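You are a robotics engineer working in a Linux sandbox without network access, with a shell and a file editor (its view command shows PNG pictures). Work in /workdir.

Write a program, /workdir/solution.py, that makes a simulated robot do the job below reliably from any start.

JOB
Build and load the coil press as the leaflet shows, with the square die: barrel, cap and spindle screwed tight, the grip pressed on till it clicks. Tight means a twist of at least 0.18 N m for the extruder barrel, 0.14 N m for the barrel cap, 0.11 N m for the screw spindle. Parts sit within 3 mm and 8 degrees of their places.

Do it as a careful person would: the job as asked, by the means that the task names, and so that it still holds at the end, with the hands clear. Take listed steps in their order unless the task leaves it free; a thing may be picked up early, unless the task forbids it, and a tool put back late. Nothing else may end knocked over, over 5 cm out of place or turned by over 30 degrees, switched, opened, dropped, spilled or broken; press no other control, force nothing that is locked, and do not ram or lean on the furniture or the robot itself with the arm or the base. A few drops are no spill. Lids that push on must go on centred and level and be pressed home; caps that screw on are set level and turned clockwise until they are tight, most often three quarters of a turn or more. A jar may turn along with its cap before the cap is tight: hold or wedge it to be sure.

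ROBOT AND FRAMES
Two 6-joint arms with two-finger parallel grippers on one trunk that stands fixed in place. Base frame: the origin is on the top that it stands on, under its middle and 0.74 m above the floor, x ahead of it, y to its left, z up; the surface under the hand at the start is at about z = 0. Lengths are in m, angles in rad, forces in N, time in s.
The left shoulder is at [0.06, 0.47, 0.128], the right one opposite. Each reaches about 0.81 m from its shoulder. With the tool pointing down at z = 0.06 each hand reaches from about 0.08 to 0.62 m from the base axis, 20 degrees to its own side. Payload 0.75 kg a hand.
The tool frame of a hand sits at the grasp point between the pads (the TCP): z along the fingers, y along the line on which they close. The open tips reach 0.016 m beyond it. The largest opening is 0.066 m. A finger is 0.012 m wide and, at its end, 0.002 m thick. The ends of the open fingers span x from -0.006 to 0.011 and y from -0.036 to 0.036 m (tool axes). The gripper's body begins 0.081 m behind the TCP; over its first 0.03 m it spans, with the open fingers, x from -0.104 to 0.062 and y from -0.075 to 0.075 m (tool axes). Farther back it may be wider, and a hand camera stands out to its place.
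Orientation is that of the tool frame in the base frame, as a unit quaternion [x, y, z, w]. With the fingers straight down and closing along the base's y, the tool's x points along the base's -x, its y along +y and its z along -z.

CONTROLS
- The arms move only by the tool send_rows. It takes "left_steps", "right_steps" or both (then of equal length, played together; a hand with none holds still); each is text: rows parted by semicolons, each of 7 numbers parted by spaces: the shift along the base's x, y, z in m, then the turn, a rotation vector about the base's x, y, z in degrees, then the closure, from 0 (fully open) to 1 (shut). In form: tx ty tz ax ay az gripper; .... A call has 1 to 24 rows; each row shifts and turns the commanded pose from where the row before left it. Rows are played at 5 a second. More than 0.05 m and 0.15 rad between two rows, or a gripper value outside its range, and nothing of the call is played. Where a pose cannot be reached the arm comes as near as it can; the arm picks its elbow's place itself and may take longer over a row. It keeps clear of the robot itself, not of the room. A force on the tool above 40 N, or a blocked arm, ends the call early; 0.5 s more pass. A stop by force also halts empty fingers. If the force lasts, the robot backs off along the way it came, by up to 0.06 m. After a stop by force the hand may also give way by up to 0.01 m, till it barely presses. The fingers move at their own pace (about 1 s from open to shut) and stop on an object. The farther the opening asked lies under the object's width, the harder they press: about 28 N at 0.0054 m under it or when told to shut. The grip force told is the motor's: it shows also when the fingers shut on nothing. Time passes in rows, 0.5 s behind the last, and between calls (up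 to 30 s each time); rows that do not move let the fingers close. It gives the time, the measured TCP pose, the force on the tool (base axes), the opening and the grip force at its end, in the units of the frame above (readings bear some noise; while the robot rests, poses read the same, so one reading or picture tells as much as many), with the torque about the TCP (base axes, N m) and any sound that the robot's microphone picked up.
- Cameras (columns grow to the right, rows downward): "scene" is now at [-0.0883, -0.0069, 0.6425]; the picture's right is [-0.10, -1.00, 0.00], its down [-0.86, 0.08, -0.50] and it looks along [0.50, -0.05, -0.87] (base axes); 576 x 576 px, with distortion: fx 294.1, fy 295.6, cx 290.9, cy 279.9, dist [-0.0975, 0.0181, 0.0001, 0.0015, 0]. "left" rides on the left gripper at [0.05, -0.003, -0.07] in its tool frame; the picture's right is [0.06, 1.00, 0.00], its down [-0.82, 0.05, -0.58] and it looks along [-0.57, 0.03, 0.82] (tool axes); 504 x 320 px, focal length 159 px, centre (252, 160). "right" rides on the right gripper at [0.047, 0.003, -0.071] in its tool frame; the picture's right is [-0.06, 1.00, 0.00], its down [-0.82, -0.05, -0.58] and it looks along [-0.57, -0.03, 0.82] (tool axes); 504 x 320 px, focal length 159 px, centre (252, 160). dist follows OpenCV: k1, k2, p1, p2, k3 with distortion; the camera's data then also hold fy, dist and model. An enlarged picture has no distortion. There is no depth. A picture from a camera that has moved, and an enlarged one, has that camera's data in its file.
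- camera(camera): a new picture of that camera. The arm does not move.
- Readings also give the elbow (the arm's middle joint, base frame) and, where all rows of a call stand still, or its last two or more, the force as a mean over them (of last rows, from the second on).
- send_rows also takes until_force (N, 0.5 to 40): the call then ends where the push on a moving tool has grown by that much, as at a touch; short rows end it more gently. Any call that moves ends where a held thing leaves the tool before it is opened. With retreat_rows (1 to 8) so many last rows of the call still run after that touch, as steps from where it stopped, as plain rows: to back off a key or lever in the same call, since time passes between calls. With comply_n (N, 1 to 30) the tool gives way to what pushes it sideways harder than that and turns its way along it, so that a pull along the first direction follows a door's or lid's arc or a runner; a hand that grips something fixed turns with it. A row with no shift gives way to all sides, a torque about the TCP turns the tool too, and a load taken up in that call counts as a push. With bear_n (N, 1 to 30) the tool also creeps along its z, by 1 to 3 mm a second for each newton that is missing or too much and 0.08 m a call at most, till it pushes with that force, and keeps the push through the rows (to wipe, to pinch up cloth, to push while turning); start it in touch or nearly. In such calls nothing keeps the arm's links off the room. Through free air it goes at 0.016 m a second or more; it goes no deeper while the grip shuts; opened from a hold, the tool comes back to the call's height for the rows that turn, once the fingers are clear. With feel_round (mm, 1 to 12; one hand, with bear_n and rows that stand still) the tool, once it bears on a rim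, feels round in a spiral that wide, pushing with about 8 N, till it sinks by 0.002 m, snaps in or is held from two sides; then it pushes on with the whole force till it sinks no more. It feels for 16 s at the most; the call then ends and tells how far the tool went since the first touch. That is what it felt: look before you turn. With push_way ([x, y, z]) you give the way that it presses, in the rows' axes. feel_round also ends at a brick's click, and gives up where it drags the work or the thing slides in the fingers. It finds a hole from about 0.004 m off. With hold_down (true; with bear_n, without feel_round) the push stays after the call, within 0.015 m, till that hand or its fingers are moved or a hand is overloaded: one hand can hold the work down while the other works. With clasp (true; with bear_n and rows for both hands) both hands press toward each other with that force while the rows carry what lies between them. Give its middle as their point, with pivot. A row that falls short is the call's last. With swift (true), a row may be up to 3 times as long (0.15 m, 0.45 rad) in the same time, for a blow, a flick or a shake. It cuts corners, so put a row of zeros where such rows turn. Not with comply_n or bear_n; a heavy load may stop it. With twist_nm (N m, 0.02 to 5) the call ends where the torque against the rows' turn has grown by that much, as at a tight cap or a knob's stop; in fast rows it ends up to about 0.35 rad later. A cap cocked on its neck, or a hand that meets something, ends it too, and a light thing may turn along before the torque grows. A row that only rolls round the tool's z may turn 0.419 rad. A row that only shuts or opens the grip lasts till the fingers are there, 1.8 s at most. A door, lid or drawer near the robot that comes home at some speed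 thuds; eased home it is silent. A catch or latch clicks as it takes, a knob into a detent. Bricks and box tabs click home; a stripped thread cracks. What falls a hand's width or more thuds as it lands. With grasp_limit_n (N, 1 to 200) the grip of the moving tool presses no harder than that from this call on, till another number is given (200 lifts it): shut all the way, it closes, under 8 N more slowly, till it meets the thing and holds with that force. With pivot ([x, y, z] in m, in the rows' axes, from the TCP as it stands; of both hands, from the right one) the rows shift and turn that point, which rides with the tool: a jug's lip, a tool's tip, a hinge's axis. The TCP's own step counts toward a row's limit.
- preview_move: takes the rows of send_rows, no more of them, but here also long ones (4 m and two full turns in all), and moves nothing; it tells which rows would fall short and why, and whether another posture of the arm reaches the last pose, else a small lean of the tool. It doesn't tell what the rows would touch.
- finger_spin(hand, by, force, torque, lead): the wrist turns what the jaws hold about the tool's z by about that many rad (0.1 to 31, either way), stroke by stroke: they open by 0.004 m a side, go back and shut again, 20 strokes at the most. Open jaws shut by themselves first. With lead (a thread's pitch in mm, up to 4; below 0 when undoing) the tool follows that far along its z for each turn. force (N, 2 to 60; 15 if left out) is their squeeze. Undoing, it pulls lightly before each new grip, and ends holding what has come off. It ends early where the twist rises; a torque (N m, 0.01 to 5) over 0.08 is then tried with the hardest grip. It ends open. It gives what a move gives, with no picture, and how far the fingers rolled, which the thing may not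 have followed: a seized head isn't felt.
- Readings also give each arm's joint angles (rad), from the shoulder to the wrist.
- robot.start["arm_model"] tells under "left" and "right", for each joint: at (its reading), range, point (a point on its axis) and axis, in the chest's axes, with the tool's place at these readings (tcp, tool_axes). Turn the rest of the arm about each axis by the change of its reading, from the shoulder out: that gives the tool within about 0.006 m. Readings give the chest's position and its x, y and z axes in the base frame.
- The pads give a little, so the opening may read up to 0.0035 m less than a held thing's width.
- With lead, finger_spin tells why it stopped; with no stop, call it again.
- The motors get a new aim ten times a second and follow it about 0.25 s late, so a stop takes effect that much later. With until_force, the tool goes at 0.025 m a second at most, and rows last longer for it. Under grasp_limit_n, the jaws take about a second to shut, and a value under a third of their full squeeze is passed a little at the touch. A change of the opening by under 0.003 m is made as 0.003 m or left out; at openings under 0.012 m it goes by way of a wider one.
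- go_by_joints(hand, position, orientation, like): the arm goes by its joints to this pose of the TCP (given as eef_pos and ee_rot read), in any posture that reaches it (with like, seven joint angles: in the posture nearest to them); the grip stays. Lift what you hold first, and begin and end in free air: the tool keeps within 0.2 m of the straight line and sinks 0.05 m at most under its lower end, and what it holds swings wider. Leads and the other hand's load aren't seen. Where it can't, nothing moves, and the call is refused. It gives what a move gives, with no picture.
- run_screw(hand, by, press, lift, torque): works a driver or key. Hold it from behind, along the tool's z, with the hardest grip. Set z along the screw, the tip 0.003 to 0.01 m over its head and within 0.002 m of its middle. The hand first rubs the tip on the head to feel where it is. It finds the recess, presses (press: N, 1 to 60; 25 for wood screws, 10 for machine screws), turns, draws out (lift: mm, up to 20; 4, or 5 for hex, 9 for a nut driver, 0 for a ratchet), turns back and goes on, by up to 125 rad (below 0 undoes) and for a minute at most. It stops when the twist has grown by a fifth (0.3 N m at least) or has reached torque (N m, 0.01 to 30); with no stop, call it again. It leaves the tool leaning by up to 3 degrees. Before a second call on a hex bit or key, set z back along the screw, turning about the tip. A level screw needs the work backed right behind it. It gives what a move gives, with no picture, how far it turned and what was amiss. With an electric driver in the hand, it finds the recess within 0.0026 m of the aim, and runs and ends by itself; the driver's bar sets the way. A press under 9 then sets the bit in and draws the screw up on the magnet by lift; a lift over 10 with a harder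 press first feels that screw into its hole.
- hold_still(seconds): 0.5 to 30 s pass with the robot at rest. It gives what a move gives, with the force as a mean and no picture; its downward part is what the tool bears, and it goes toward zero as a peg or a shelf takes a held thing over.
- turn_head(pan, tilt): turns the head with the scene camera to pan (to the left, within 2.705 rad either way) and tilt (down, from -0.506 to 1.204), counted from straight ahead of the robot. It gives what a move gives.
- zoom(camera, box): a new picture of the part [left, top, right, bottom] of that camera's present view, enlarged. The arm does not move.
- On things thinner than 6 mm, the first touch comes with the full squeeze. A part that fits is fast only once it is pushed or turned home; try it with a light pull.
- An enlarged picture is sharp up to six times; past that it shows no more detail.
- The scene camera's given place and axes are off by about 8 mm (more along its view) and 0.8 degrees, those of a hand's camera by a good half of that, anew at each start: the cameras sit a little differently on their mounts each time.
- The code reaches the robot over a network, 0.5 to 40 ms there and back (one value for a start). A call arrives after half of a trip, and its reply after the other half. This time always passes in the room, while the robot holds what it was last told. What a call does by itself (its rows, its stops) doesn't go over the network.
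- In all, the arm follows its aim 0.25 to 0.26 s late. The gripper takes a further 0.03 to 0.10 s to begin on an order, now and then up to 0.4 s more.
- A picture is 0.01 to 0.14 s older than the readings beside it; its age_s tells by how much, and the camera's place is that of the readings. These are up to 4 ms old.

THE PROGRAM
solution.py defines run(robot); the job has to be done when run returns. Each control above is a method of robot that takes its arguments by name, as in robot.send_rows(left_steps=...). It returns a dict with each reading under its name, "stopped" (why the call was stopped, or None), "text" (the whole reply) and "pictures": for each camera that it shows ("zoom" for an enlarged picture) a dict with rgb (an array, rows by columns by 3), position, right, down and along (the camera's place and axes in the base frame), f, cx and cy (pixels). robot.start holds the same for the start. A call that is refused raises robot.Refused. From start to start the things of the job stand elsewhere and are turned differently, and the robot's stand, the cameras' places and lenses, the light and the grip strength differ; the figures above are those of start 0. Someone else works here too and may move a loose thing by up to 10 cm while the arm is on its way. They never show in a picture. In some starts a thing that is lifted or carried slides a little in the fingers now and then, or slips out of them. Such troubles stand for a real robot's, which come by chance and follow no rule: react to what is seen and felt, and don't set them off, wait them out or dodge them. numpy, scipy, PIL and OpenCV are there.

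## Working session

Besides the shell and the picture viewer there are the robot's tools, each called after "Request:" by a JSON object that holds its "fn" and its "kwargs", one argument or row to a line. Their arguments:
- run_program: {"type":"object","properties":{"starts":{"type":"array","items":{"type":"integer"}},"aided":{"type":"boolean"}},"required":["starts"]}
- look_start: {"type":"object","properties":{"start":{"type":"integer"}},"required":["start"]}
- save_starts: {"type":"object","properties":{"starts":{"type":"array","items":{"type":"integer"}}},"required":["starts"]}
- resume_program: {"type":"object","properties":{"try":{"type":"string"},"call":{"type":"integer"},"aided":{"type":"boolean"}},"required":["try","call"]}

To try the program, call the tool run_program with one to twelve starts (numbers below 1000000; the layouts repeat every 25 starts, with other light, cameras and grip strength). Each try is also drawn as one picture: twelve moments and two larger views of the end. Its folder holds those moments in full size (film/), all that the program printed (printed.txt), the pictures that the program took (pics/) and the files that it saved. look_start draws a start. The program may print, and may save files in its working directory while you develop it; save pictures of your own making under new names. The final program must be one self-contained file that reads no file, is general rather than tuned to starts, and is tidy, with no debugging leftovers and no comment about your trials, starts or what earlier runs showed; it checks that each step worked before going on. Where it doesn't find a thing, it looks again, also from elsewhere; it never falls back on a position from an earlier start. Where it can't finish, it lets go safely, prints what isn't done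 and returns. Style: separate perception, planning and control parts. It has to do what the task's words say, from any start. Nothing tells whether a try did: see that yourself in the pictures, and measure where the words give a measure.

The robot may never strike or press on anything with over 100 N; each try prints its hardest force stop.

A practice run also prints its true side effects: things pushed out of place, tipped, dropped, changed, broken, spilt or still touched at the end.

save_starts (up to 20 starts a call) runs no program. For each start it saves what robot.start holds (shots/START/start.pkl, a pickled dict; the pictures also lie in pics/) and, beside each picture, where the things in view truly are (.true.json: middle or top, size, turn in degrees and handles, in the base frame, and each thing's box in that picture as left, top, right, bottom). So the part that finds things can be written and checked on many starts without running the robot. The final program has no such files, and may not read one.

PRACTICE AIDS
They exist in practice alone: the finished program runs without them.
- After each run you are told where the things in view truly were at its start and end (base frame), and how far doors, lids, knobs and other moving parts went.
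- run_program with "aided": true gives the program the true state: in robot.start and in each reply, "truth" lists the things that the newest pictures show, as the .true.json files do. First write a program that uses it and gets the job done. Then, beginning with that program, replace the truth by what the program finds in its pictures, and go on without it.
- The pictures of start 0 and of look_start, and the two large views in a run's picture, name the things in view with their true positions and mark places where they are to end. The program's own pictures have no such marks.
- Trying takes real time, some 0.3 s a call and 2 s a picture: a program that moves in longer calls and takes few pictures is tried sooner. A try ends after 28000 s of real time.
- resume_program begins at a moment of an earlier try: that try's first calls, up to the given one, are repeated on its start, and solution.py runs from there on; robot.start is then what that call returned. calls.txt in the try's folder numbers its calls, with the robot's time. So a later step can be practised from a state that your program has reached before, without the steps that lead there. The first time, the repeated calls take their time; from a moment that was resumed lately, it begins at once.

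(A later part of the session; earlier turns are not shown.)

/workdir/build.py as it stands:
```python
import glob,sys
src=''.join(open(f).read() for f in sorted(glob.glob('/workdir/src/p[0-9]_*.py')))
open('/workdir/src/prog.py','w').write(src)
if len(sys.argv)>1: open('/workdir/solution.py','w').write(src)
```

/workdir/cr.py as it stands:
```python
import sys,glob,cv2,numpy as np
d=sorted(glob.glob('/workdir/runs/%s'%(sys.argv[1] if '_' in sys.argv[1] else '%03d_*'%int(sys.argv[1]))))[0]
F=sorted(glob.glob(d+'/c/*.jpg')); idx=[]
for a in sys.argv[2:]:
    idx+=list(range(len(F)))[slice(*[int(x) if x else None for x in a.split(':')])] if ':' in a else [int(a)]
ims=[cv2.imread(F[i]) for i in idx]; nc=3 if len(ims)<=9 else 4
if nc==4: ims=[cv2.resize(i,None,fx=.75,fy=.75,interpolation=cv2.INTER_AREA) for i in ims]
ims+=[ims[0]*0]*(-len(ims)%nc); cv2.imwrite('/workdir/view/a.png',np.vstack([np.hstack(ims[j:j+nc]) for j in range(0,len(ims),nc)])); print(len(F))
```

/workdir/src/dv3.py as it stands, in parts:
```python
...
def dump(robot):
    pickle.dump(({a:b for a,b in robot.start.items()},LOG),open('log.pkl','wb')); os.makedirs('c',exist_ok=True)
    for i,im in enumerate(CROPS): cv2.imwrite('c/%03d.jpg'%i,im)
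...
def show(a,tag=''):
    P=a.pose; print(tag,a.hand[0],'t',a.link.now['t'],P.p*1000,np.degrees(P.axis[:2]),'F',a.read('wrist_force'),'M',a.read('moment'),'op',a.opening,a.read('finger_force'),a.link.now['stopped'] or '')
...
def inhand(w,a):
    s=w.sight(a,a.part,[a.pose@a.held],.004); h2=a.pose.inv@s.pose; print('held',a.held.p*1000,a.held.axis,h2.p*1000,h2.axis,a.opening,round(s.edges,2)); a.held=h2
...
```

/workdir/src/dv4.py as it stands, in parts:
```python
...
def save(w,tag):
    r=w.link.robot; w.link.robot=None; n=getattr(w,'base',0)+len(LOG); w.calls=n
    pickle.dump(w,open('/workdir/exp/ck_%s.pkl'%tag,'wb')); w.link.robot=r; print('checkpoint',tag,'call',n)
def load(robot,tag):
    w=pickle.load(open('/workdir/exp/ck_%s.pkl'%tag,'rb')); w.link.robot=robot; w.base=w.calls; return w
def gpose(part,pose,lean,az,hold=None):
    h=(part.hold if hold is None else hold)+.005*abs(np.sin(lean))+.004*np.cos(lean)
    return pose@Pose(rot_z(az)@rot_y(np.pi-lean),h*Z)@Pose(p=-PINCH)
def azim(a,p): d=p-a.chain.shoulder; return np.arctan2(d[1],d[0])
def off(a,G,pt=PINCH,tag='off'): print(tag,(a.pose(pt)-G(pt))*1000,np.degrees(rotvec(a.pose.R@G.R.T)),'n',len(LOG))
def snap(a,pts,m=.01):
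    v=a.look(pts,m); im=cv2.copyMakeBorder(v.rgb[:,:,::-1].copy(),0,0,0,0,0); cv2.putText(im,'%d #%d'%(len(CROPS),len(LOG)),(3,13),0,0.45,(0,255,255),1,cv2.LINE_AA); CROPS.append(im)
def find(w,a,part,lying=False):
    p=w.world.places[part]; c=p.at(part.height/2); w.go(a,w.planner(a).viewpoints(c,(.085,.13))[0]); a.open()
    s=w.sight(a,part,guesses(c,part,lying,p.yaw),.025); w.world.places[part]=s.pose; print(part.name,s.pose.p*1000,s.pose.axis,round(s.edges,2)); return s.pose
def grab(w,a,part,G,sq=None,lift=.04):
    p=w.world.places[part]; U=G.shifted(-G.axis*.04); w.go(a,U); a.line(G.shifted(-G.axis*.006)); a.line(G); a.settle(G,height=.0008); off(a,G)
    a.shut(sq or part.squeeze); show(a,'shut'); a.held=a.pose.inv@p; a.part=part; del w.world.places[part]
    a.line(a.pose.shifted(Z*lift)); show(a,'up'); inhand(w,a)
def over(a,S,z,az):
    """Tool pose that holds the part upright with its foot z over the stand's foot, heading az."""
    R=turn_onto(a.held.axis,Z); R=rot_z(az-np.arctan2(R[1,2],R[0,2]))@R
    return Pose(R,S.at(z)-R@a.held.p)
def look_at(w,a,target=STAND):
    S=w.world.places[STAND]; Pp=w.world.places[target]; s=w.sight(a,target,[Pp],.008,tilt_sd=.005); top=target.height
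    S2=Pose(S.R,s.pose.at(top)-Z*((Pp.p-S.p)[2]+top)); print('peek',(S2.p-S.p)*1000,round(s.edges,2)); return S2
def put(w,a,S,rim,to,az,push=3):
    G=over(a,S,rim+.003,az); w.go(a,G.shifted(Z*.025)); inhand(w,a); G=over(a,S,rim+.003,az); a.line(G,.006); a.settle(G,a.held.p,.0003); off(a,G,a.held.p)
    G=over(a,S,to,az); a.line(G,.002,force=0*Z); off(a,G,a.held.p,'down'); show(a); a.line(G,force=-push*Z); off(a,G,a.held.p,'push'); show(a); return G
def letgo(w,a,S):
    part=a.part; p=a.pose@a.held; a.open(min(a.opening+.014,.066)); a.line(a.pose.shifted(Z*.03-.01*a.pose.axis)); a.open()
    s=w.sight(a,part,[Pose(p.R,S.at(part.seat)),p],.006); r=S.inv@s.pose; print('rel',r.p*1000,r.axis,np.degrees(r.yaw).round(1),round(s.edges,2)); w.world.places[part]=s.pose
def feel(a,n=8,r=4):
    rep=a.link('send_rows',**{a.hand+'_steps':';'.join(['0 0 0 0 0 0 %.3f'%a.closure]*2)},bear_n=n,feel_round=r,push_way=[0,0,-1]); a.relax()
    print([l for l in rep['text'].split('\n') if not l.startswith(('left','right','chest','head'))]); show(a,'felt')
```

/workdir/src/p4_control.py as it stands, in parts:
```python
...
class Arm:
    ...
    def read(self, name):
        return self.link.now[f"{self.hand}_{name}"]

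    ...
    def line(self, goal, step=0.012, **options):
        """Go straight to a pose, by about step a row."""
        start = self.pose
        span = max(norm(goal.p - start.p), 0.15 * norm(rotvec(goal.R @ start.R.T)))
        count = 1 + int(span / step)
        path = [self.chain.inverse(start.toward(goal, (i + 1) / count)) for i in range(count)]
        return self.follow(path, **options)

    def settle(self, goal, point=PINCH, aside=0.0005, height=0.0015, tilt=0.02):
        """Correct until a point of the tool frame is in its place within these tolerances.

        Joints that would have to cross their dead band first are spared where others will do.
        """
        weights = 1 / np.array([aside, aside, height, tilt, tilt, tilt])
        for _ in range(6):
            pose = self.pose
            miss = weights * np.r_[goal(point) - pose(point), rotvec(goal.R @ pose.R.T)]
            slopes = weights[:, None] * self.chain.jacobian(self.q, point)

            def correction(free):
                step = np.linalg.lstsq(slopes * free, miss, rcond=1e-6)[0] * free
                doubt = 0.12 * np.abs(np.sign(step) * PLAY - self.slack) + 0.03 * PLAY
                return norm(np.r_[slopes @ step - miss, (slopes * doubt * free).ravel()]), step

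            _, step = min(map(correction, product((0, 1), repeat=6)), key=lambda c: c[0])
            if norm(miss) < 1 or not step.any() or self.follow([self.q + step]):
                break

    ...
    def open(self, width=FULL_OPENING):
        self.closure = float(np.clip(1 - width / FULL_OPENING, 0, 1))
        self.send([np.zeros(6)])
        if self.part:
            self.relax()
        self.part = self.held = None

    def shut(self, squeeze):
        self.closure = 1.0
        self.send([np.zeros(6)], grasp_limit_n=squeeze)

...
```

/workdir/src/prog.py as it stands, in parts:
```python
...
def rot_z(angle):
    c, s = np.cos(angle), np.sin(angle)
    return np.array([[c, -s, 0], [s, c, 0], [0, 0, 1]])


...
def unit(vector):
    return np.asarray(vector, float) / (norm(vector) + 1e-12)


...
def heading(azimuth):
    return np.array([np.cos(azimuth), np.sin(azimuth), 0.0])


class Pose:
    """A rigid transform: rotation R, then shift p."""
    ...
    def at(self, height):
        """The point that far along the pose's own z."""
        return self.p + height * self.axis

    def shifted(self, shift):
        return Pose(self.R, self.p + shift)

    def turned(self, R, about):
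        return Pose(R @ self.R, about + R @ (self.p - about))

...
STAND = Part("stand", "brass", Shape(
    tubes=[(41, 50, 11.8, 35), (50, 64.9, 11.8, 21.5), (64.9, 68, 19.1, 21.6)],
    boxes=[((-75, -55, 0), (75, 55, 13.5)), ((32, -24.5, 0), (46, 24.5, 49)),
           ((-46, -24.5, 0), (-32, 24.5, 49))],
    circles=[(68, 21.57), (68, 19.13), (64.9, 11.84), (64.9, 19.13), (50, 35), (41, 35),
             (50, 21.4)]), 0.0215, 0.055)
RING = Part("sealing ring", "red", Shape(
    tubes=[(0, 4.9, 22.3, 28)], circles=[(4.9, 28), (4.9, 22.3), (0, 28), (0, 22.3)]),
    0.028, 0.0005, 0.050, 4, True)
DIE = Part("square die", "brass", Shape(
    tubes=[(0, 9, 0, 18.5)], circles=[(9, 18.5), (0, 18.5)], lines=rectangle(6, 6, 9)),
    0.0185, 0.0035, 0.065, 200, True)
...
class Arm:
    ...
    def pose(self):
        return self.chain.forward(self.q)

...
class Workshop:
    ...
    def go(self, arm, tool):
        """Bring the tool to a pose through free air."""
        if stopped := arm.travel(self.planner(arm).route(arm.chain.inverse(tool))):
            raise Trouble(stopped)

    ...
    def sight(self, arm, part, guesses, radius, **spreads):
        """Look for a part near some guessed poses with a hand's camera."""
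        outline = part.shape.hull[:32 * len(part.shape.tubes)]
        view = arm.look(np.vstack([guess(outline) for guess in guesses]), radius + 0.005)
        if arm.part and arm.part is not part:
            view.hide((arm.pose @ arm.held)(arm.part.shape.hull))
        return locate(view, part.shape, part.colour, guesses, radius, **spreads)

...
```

View /workdir/view/a.png

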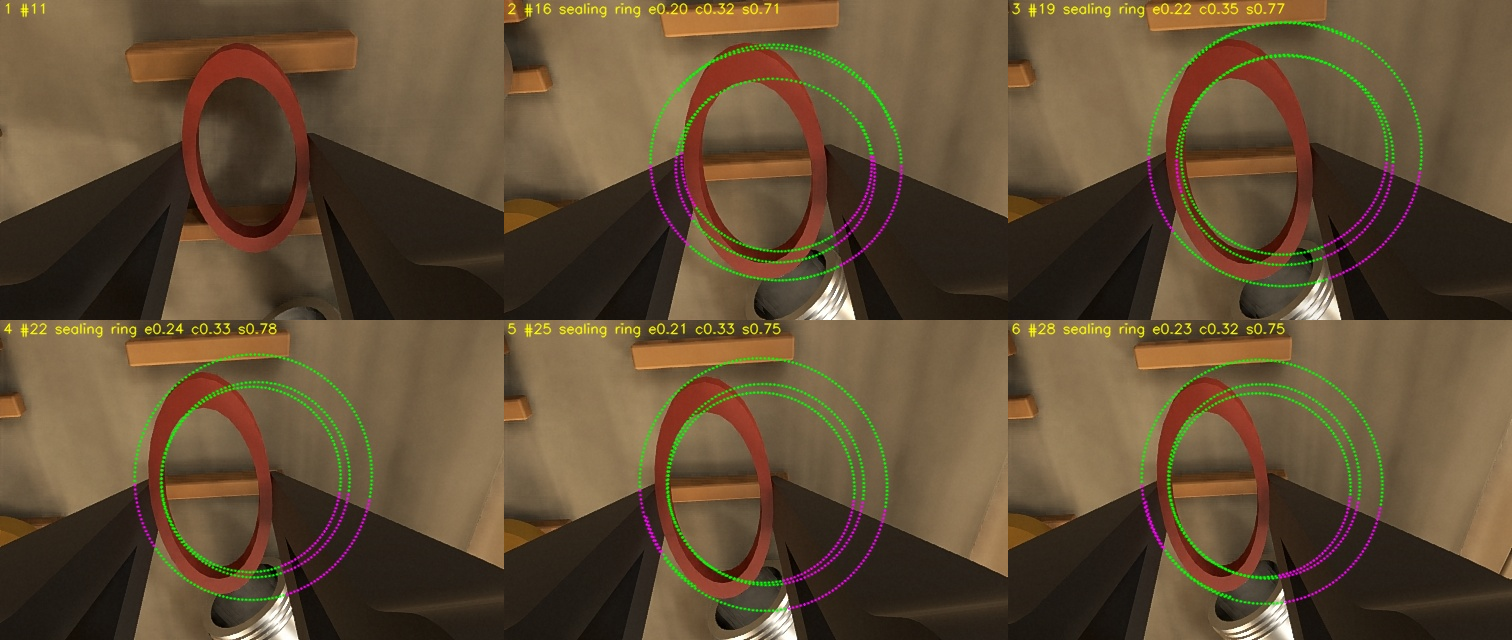

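```bash
cd /workdir
sed -i 's/        for _ in range(6):\n            pose = self.pose/XX/' src/p4_control.py && python - <<'E'
p='/workdir/src/p4_control.py'; s=open(p).read()
s=s.replace("for _ in range(6):\n            pose = self.pose","for _ in range(9):\n            pose = self.pose"); open(p,'w').write(s)
p='/workdir/src/dv4.py'; s=open(p).read()
s=s.replace("a.line(G.shifted(-G.axis*.006)); a.line(G); a.settle(G,height=.0008); off(a,G)\n    a.shut(sq or part.squeeze);","a.line(G.shifted(-G.axis*.003)); a.settle(G,aside=.0012,height=.0012); off(a,G)\n    a.open(.0548) if part is RING else a.shut(sq or part.squeeze)\n   ")
s=s.replace("a.settle(G,a.held.p,.0003)","a.settle(G,a.held.p,.0006,.002)")
open(p,'w').write(s)
E
python build.py; cat > solution.py <<'E'
import sys; sys.path.insert(0,'/workdir/src')
from dv4 import *
def run(robot):
    try:
        w=load(robot,'cal0'); A,a=w.arms
        p=find(w,a,RING); p=Pose(p=p.at(.005)-.005*Z)
        grab(w,a,RING,gpose(RING,p,.55,1.3,-.002)); save(w,'ringheld')
        S=w.world.places[STAND]; az=azim(a,S.p)
        w.go(a,over(a,S,.10,az).shifted(heading(az)*-.02)); S=look_at(w,a); w.world.places[STAND]=S
        put(w,a,S,.068,.056,az,0); inhand(w,a); letgo(w,a,S); save(w,'ring0')
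        p=find(w,a,DIE); p=Pose(rot_z(p.yaw),p.at(.009)-.009*Z)
        grab(w,a,DIE,gpose(DIE,p,.55,.4-p.yaw,.0035))
        w.go(a,over(a,S,.10,.4)); inhand(w,a); G=over(a,S,.071,.4).shifted(.002*X); a.line(G); a.settle(G,a.held.p,.001,.002); off(a,G,a.held.p); save(w,'dieheld')
        feel(a); off(a,over(a,S,.065,.4),a.held.p); inhand(w,a); letgo(w,a,S); save(w,'die0')
    finally: dump(robot)
E
```

```text
(no output)
```

Request:
{"fn": "resume_program", "kwargs": {
  "try": "016_start0",
  "call": 22
}}

```text
start 0: the program ran to its end; ended at 155 s after 52 calls; force stops 0; side effects: none; picture: runs/022_start0/film.png
truly, at the start (base frame, m): extruder stand middle [0.53, -0.075, 0.046], turned 90.0 degrees; sealing ring middle [0.49, -0.345, 0.023], turned 90.0 degrees; square die middle [0.58, -0.295, 0.023], turned 90.0 degrees; terracotta clay plug middle [0.366, 0.052, 0.018], turned -136.0 degrees; white clay plug middle [0.351, 0.12, 0.016], turned 93.0 degrees; extruder piston middle [0.573, 0.119, 0.022], turned -99.0 degrees; extruder barrel middle [0.436, -0.255, 0.037], turned -52.0 degrees; barrel cap middle [0.395, -0.042, 0.023], turned 157.0 degrees; screw spindle middle [0.446, 0.288, 0.012], turned 10.0 degrees; black hand grip middle [0.549, 0.27, 0.021], turned 152.0 degrees; coil press leaflet middle [0.207, -0.02, 0.133], turned 91.0 degrees; coil press ware board middle [0.51, -0.075, 0.02], turned 90.0 degrees; strap die middle [0.58, -0.225, 0.023], turned 90.0 degrees; teal t-shirt middle [0.382, 0.415, 0.035], its own corners (two of the hem, then the upper outer ends) [[0.462, 0.409, 0.002], [0.383, 0.389, 0.001], [0.364, 0.513, 0.001], [0.442, 0.342, 0.003]], the middle of its top edge [0.289,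 0.467, 0.002], 18% lying open; round die middle [0.58, -0.365, 0.023], turned 90.0 degrees; blue towel middle [0.323, -0.541, 0.019], its own corners [[0.266, -0.623, 0.001], [0.216, -0.476, 0.002], [0.312, -0.466, 0.029], [0.437, -0.581, 0.001]], 25% lying open
truly, at the end (base frame, m): extruder stand middle [0.53, -0.075, 0.046], turned 90.0 degrees; sealing ring middle [0.489, -0.345, 0.023], turned 91.0 degrees; square die middle [0.53, -0.076, 0.082], turned 97.0 degrees; terracotta clay plug middle [0.366, 0.052, 0.018], turned -136.0 degrees; white clay plug middle [0.351, 0.12, 0.016], turned 93.0 degrees; extruder piston middle [0.573, 0.119, 0.022], turned -99.0 degrees; extruder barrel middle [0.457, -0.239, 0.037], turned 30.0 degrees; barrel cap middle [0.395, -0.042, 0.023], turned 157.0 degrees; screw spindle middle [0.446, 0.288, 0.012], turned 10.0 degrees; black hand grip middle [0.549, 0.27, 0.021], turned 152.0 degrees; coil press ware board middle [0.51, -0.075, 0.02], turned 90.0 degrees; strap die middle [0.58, -0.225, 0.023], turned 90.0 degrees; round die middle [0.58, -0.365, 0.023], turned 90.0 degrees; coil press leaflet middle [0.207, -0.02, 0.133], turned 91.0 degrees; teal t-shirt middle [0.382, 0.415, 0.035], its own corners (two of the hem, then the upper outer ends) [[0.462, 0.409, 0.002], [0.383, 0.389, 0.001], [0.364, 0.513, 0.001], [0.442, 0.342, 0.003]], the middle of its top edge [0.289, 0.467, 0.002], 18% lying open; folded teal t-shirt middle [0.545, 0.668, 0.031], turned 91.0 degrees
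sealing ring [ 488.08 -344.87   23.79] [-0.    0.01  1.  ] 0.89
off [-0.66  0.28 -0.39] [-0.08 -0.05 -0.18] n 7
shut r t 83.0 [ 485.88 -347.2    38.36] [ 7.94 28.95] F [-11.8, -0.4, 2.0] M [-0.22, -0.23, -0.17] op 0.0551 0.1 
up r t 84.6 [ 487.64 -347.59   80.47] [ 7.84 28.85] F [-0.4, 1.1, -8.7] M [-0.01, -0.28, -0.18] op 0.0551 0.1 
held [ 5.22 -1.5  13.89] [-0.53  0.   -0.85] [7.04 3.05 9.03] [-0.49 -0.02 -0.87] 0.0551 0.23
checkpoint ringheld call 32
peek [-0.1  -0.67  0.34] 0.75
held [7.04 3.05 9.03] [-0.49 -0.02 -0.87] [6.4  2.07 5.06] [-0.48 -0.08 -0.87] 0.0551 0.16
off [-0.03  0.03 -0.39] [-0.42  0.46 -0.1 ] n 23
down [ 0.29 -1.11  7.14] [ 0.45 -0.33 -0.26] n 24
 r t 105.5 [532.35 -75.54  85.32] [21.82 18.37] F [6.6, 6.9, 14.8] M [-0.13, 0.66, 0.15] op 0.0548 0.0 
push [ 0.4  -0.94  7.33] [ 0.3  -0.42 -0.04] n 25
 r t 106.4 [532.45 -75.34  85.51] [21.83 18.32] F [-16.7, -14.0, 4.0] M [0.25, 0.01, 0.03] op 0.0551 0.0 
held [6.4  2.07 5.06] [-0.48 -0.08 -0.87] [2.27 2.36 3.18] [-0.49 -0.07 -0.87] 0.0551 0.35
rel [ 4.5  -4.77 51.51] [-0.1   0.1   0.99] -26.7 0.4
checkpoint ring0 call 52
square die [ 579.4  -295.64   21.83] [-0.01  0.01  1.  ] 0.77
off [ 0.49  0.59 -0.76] [-0.01 -0.13  0.08] n 36
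shut r t 121.9 [ 577.9  -295.75   43.5 ] [27.77 11.71] F [-10.1, -4.3, 3.1] M [-0.06, 0.23, -0.02] op 0.0355 27.7 
up r t 123.4 [ 575.7  -296.2    77.74] [27.1 11.4] F [-0.5, -0.5, -10.1] M [0.12, -0.33, -0.06] op 0.0355 27.7 
held [10.19 -0.45 19.18] [-0.52  0.01 -0.85] [10.69 -0.22 18.78] [-0.53  0.   -0.85] 0.0355 0.79
held [10.69 -0.22 18.78] [-0.53  0.   -0.85] [10.72 -0.24 18.76] [-0.53  0.   -0.85] 0.0355 0.78
off [ 0.65 -0.57  0.26] [-0.29  0.45 -0.09] n 46
checkpoint dieheld call 68
['t: 150.9', 'the right tool went since the first touch: [-0.0049, -0.0013, -0.003]']
felt r t 150.9 [528.89 -75.9  101.54] [28.93 11.99] F [-9.8, -8.6, 7.8] M [0.39, -0.21, 0.2] op 0.0355 27.6 
off [1.27 0.04 0.47] [ 0.37 -1.38 -0.12] n 47
held [10.72 -0.24 18.76] [-0.53  0.   -0.85] [ 9.81 -0.19 15.93] [-0.5   0.   -0.86] 0.0355 0.61
rel [-0.17  0.36 65.14] [ 0.01 -0.    1.  ] 12.0 0.65
checkpoint die0 call 74
```

```bash
cd /workdir && python cr.py 22 1:12
```

```text
11
```

View /workdir/view/a.png

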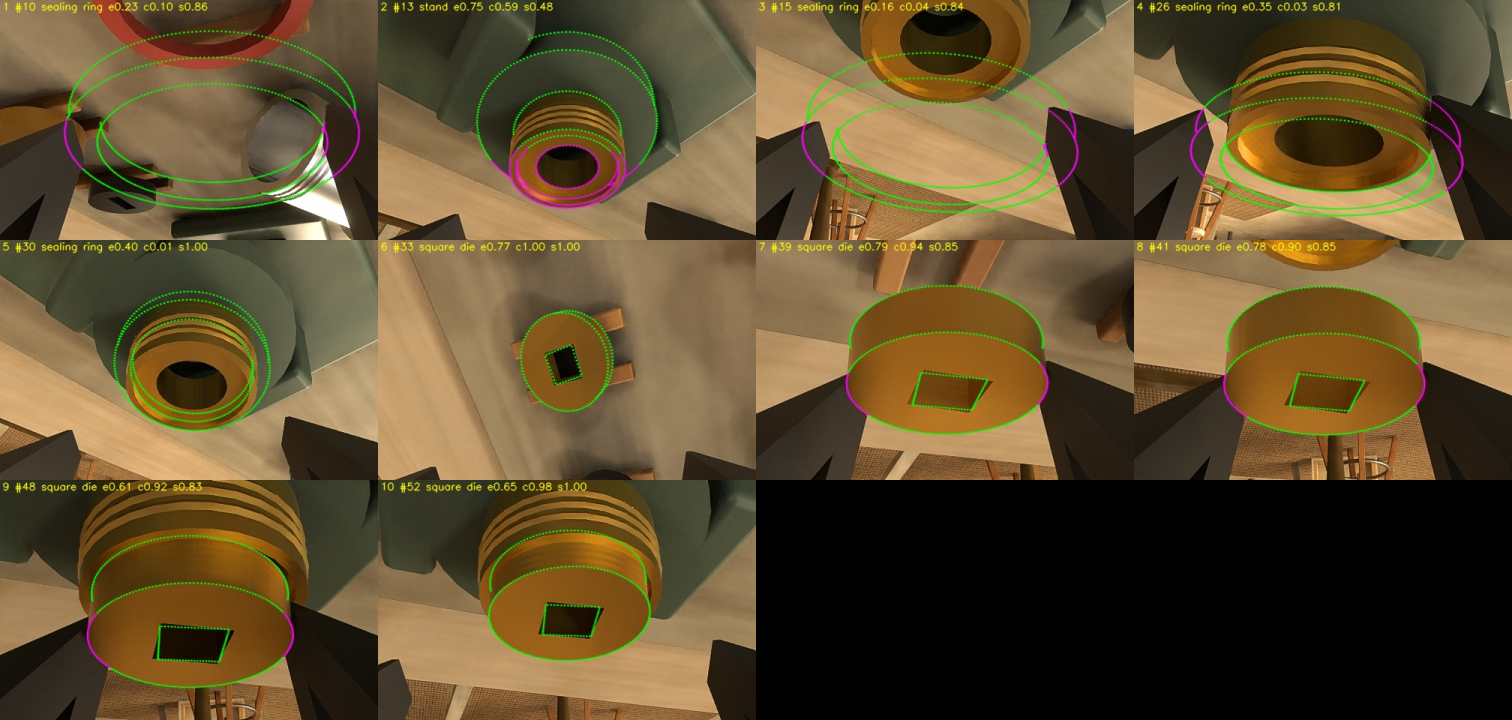

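```bash
cd /workdir
cat > solution.py <<'E'
import sys; sys.path.insert(0,'/workdir/src')
from dv4 import *
def run(robot):
    try:
        w=load(robot,'cal0'); A,a=w.arms
        p=find(w,a,RING); p=Pose(p=p.at(.005)-.005*Z)
        G=gpose(RING,p,.55,1.45,-.0005)@Pose(p=.02515*Y); a.open(.024)
        w.go(a,G.shifted(-G.axis*.04)); a.line(G.shifted(-G.axis*.003)); a.settle(G,aside=.0012,height=.0012); off(a,G)
        a.shut(12); show(a,'shut'); a.held=a.pose.inv@p; a.part=RING; del w.world.places[RING]; a.line(a.pose.shifted(Z*.04)); inhand(w,a)
        S=w.world.places[STAND]; az=azim(a,S.p)
        w.go(a,over(a,S,.10,az).shifted(heading(az)*-.02)); S=look_at(w,a); w.world.places[STAND]=S; inhand(w,a); save(w,'ringheld')
        G=over(a,S,.068,az); toA=unit((G(PINCH)-S.p)*[1,1,0]); edge=S.at(.068)+.0223*toA
        G=G.turned(rot(np.cross(toA,Z)*.14),edge).shifted(Z*.0025); pt=G.inv(edge)
        H=G.shifted(-toA*.002+Z*.001); a.line(H.shifted(Z*.012)); a.settle(H.shifted(Z*.008),pt,.0008,.002); a.line(H,.003); off(a,G,pt)
        a.line(G,.002,force=toA*1.2); off(a,G,pt,'hook'); show(a); snap(a,np.array([S.at(.065)]),.04)
        p=a.pose@a.held; a.line(a.pose,force=0*Z); off(a,G,pt,'slack'); a.open(.012); a.line(a.pose.shifted(Z*.03)); a.open()
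        s=w.sight(a,RING,[Pose(p.R,S.at(RING.seat)),p],.006); r=S.inv@s.pose; print('rel',r.p*1000,r.axis,round(s.edges,2)); w.world.places[RING]=s.pose; save(w,'ring0')
    finally: dump(robot)
E
```

```text
(no output)
```

Request:
{"fn": "resume_program", "kwargs": {
  "try": "016_start0",
  "call": 22
}}

```text
start 0: the program ran to its end; ended at 105 s after 26 calls; force stops 0; side effects: none; picture: runs/023_start0/film.png
truly, at the start (base frame, m): extruder stand middle [0.53, -0.075, 0.046], turned 90.0 degrees; sealing ring middle [0.49, -0.345, 0.023], turned 90.0 degrees; square die middle [0.58, -0.295, 0.023], turned 90.0 degrees; terracotta clay plug middle [0.366, 0.052, 0.018], turned -136.0 degrees; white clay plug middle [0.351, 0.12, 0.016], turned 93.0 degrees; extruder piston middle [0.573, 0.119, 0.022], turned -99.0 degrees; extruder barrel middle [0.436, -0.255, 0.037], turned -52.0 degrees; barrel cap middle [0.395, -0.042, 0.023], turned 157.0 degrees; screw spindle middle [0.446, 0.288, 0.012], turned 10.0 degrees; black hand grip middle [0.549, 0.27, 0.021], turned 152.0 degrees; coil press leaflet middle [0.207, -0.02, 0.133], turned 91.0 degrees; coil press ware board middle [0.51, -0.075, 0.02], turned 90.0 degrees; strap die middle [0.58, -0.225, 0.023], turned 90.0 degrees; teal t-shirt middle [0.382, 0.415, 0.035], its own corners (two of the hem, then the upper outer ends) [[0.462, 0.409, 0.002], [0.383, 0.389, 0.001], [0.364, 0.513, 0.001], [0.442, 0.342, 0.003]], the middle of its top edge [0.289, 0.467, 0.002], 18% lying open; round die middle [0.58, -0.365, 0.023], turned 90.0 degrees; blue towel middle [0.323, -0.541, 0.019], its own corners [[0.266, -0.623, 0.001], [0.216, -0.476, 0.002], [0.312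, -0.466, 0.029], [0.437, -0.581, 0.001]], 25% lying open
truly, at the end (base frame, m): extruder stand middle [0.53, -0.075, 0.046], turned 90.0 degrees; sealing ring middle [0.531, -0.076, 0.076], turned 48.0 degrees; square die middle [0.58, -0.295, 0.023], turned 90.0 degrees; terracotta clay plug middle [0.366, 0.052, 0.018], turned -136.0 degrees; white clay plug middle [0.351, 0.12, 0.016], turned 93.0 degrees; extruder piston middle [0.573, 0.119, 0.022], turned -99.0 degrees; extruder barrel middle [0.457, -0.239, 0.037], turned 30.0 degrees; barrel cap middle [0.395, -0.042, 0.023], turned 157.0 degrees; screw spindle middle [0.446, 0.288, 0.012], turned 10.0 degrees; black hand grip middle [0.549, 0.27, 0.021], turned 152.0 degrees; coil press ware board middle [0.51, -0.075, 0.02], turned 90.0 degrees; strap die middle [0.58, -0.225, 0.023], turned 90.0 degrees; coil press leaflet middle [0.207, -0.02, 0.133], turned 91.0 degrees; teal t-shirt middle [0.382, 0.415, 0.035], its own corners (two of the hem, then the upper outer ends) [[0.462, 0.409, 0.002], [0.383, 0.389, 0.001], [0.364, 0.513, 0.001], [0.442, 0.342, 0.003]], the middle of its top edge [0.289, 0.467, 0.002], 18% lying open; round die middle [0.58, -0.365, 0.023], turned 90.0 degrees; folded teal t-shirt middle [0.545, 0.668, 0.031], turned 91.0 degrees
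sealing ring [ 488.09 -345.01   23.79] [-0.  0.  1.] 0.87
off [-0.37  0.19  1.  ] [ 0.04 -0.19  0.17] n 8
shut r t 85.8 [ 461.87 -345.08   41.14] [ 3.55 29.97] F [3.1, -1.5, 6.3] M [0.12, 0.25, 0.2] op 0.0048 11.8 
held [  6.33 -26.04  16.41] [-0.53  0.   -0.85] [  6.31 -24.98  17.81] [-0.55  0.04 -0.83] 0.0048 0.49
peek [-0.48 -0.93  0.16] 0.73
held [  6.31 -24.98  17.81] [-0.55  0.04 -0.83] [  6.21 -25.41  16.37] [-0.53  0.08 -0.84] 0.0048 0.82
checkpoint ringheld call 37
off [ 1.79 -3.07 -0.55] [-0.37  0.32 -0.27] n 19
hook [-1.12  0.23 -3.05] [-0.31 -0.02  0.28] n 20
 r t 100.1 [512.99 -59.6  100.98] [19.69 25.24] F [19.4, 10.1, 0.8] M [-0.23, 0.2, 0.0] op 0.0048 10.8 
slack [-1.61 -0.08 -3.55] [-0.33 -0.04  0.38] n 22
rel [-1.11 -1.04 62.85] [-0.2  -0.03  0.98] 0.32
checkpoint ring0 call 48
```

```bash
cd /workdir && python cr.py 23 0:12
```

```text
6
```

View /workdir/view/a.png

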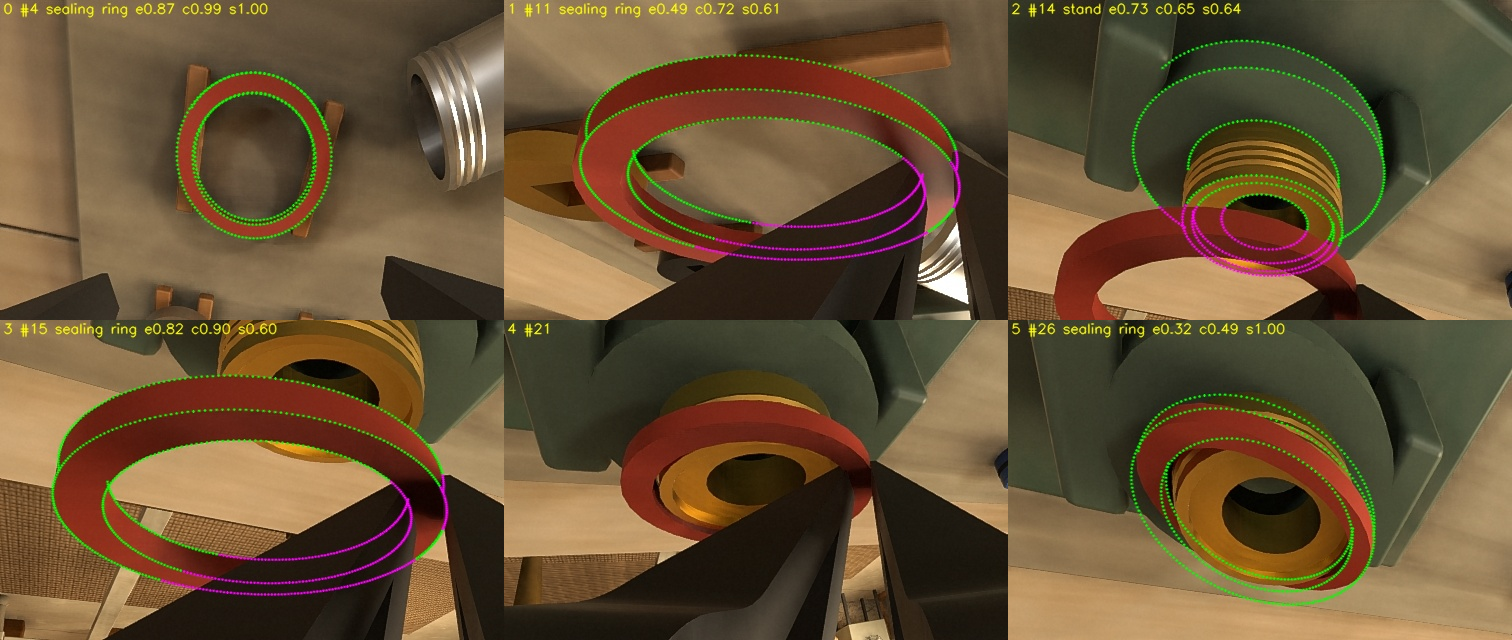

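```bash
cd /workdir && cat > solution.py <<'E'
import sys; sys.path.insert(0,'/workdir/src')
from dv4 import *
def run(robot):
    try:
        w=load(robot,'cal0'); A,a=w.arms
        p=find(w,a,RING); p=Pose(p=p.at(.005)-.005*Z)
        G=gpose(RING,p,.55,1.45,-.002)
        w.go(a,G.shifted(-G.axis*.04)); a.line(G.shifted(-G.axis*.003)); a.settle(G,aside=.0012,height=.0012); off(a,G)
        a.open(.0535); show(a,'shut'); a.held=a.pose.inv@p; a.held.p[1]=0; a.part=RING; del w.world.places[RING]; a.line(a.pose.shifted(Z*.04)); show(a); inhand(w,a)
        S=w.world.places[STAND]; az=azim(a,S.p)
        w.go(a,over(a,S,.10,az).shifted(heading(az)*-.03)); S=look_at(w,a); w.world.places[STAND]=S; inhand(w,a); save(w,'ringheld')
        G=over(a,S,.071,az); a.line(G.shifted(Z*.003)); a.settle(G,a.held.p,.0006,.002); off(a,G,a.held.p); pt=np.array([S.at(.065)]); snap(a,pt,.04)
        a.line(G.shifted(-Z*.006),.002); off(a,G,a.held.p); snap(a,pt,.04)
        a.line(G.shifted(-Z*.012),.002); off(a,G,a.held.p); snap(a,pt,.04)
        letgo(w,a,S); save(w,'ring0')
    finally: dump(robot)
E
```

```text
(no output)
```

Request:
{"fn": "resume_program", "kwargs": {
  "try": "016_start0",
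  "call": 22
}}

```text
start 0: the program ran to its end; ended at 111 s after 35 calls; force stops 0; side effects: none; picture: runs/024_start0/film.png
truly, at the start (base frame, m): extruder stand middle [0.53, -0.075, 0.046], turned 90.0 degrees; sealing ring middle [0.49, -0.345, 0.023], turned 90.0 degrees; square die middle [0.58, -0.295, 0.023], turned 90.0 degrees; terracotta clay plug middle [0.366, 0.052, 0.018], turned -136.0 degrees; white clay plug middle [0.351, 0.12, 0.016], turned 93.0 degrees; extruder piston middle [0.573, 0.119, 0.022], turned -99.0 degrees; extruder barrel middle [0.436, -0.255, 0.037], turned -52.0 degrees; barrel cap middle [0.395, -0.042, 0.023], turned 157.0 degrees; screw spindle middle [0.446, 0.288, 0.012], turned 10.0 degrees; black hand grip middle [0.549, 0.27, 0.021], turned 152.0 degrees; coil press leaflet middle [0.207, -0.02, 0.133], turned 91.0 degrees; coil press ware board middle [0.51, -0.075, 0.02], turned 90.0 degrees; strap die middle [0.58, -0.225, 0.023], turned 90.0 degrees; teal t-shirt middle [0.382, 0.415, 0.035], its own corners (two of the hem, then the upper outer ends) [[0.462, 0.409, 0.002], [0.383, 0.389, 0.001], [0.364, 0.513, 0.001], [0.442, 0.342, 0.003]], the middle of its top edge [0.289, 0.467, 0.002], 18% lying open; round die middle [0.58, -0.365, 0.023], turned 90.0 degrees; blue towel middle [0.323, -0.541, 0.019], its own corners [[0.266, -0.623, 0.001], [0.216, -0.476, 0.002], [0.312, -0.466, 0.029], [0.437, -0.581, 0.001]], 25% lying open
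truly, at the end (base frame, m): extruder stand middle [0.53, -0.075, 0.046], turned 90.0 degrees; sealing ring middle [0.491, -0.341, 0.023], turned 98.0 degrees; square die middle [0.58, -0.295, 0.023], turned 90.0 degrees; terracotta clay plug middle [0.366, 0.052, 0.018], turned -136.0 degrees; white clay plug middle [0.351, 0.12, 0.016], turned 93.0 degrees; extruder piston middle [0.573, 0.119, 0.022], turned -99.0 degrees; extruder barrel middle [0.456, -0.24, 0.037], turned 30.0 degrees; barrel cap middle [0.395, -0.042, 0.023], turned 157.0 degrees; screw spindle middle [0.446, 0.288, 0.012], turned 10.0 degrees; black hand grip middle [0.549, 0.27, 0.021], turned 152.0 degrees; coil press ware board middle [0.51, -0.075, 0.02], turned 90.0 degrees; strap die middle [0.58, -0.225, 0.023], turned 90.0 degrees; round die middle [0.58, -0.365, 0.023], turned 90.0 degrees; coil press leaflet middle [0.207, -0.02, 0.133], turned 91.0 degrees; teal t-shirt middle [0.382, 0.415, 0.035], its own corners (two of the hem, then the upper outer ends) [[0.462, 0.409, 0.002], [0.383, 0.389, 0.001], [0.364, 0.513, 0.001], [0.442, 0.342, 0.003]], the middle of its top edge [0.289, 0.467, 0.002], 18% lying open; folded teal t-shirt middle [0.545, 0.668, 0.031], turned 91.0 degrees
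sealing ring [ 488.15 -345.02   23.74] [-0.    0.01  1.  ] 0.87
off [ 0.34 -0.59  0.4 ] [0.2  0.37 0.25] n 9
shut r t 85.7 [ 489.06 -348.19   40.96] [ 3.28 29.84] F [-7.6, -0.4, 0.5] M [-0.1, -0.06, 0.03] op 0.054 0.0 
 r t 87.2 [ 488.31 -349.17   78.85] [ 3.15 29.85] F [0.3, 1.8, -9.0] M [-0.02, -0.31, -0.18] op 0.054 0.0 
held [ 6.4  0.  16.3] [-0.52  0.01 -0.85] [ 2.53 -2.42 13.47] [-0.5  -0.02 -0.87] 0.054 0.24
peek [-0.07 -0.95  0.22] 0.79
held [ 2.53 -2.42 13.47] [-0.5  -0.02 -0.87] [-0.26 -4.36 10.76] [-0.51 -0.02 -0.86] 0.054 0.18
checkpoint ringheld call 38
off [1.03 0.99 0.57] [0.01 0.4  0.39] n 26
off [ -2.72  -1.31 -10.85] [-0.36  0.72 -0.26] n 28
off [  0.32  -0.77 -10.51] [ 0.09 -0.2   0.26] n 30
rel [ 3.08 -2.84 55.05] [-0.05 -0.04  1.  ] -131.2 0.35
checkpoint ring0 call 57
```

```bash
cd /workdir && python cr.py 24 1:12
```

```text
8
```

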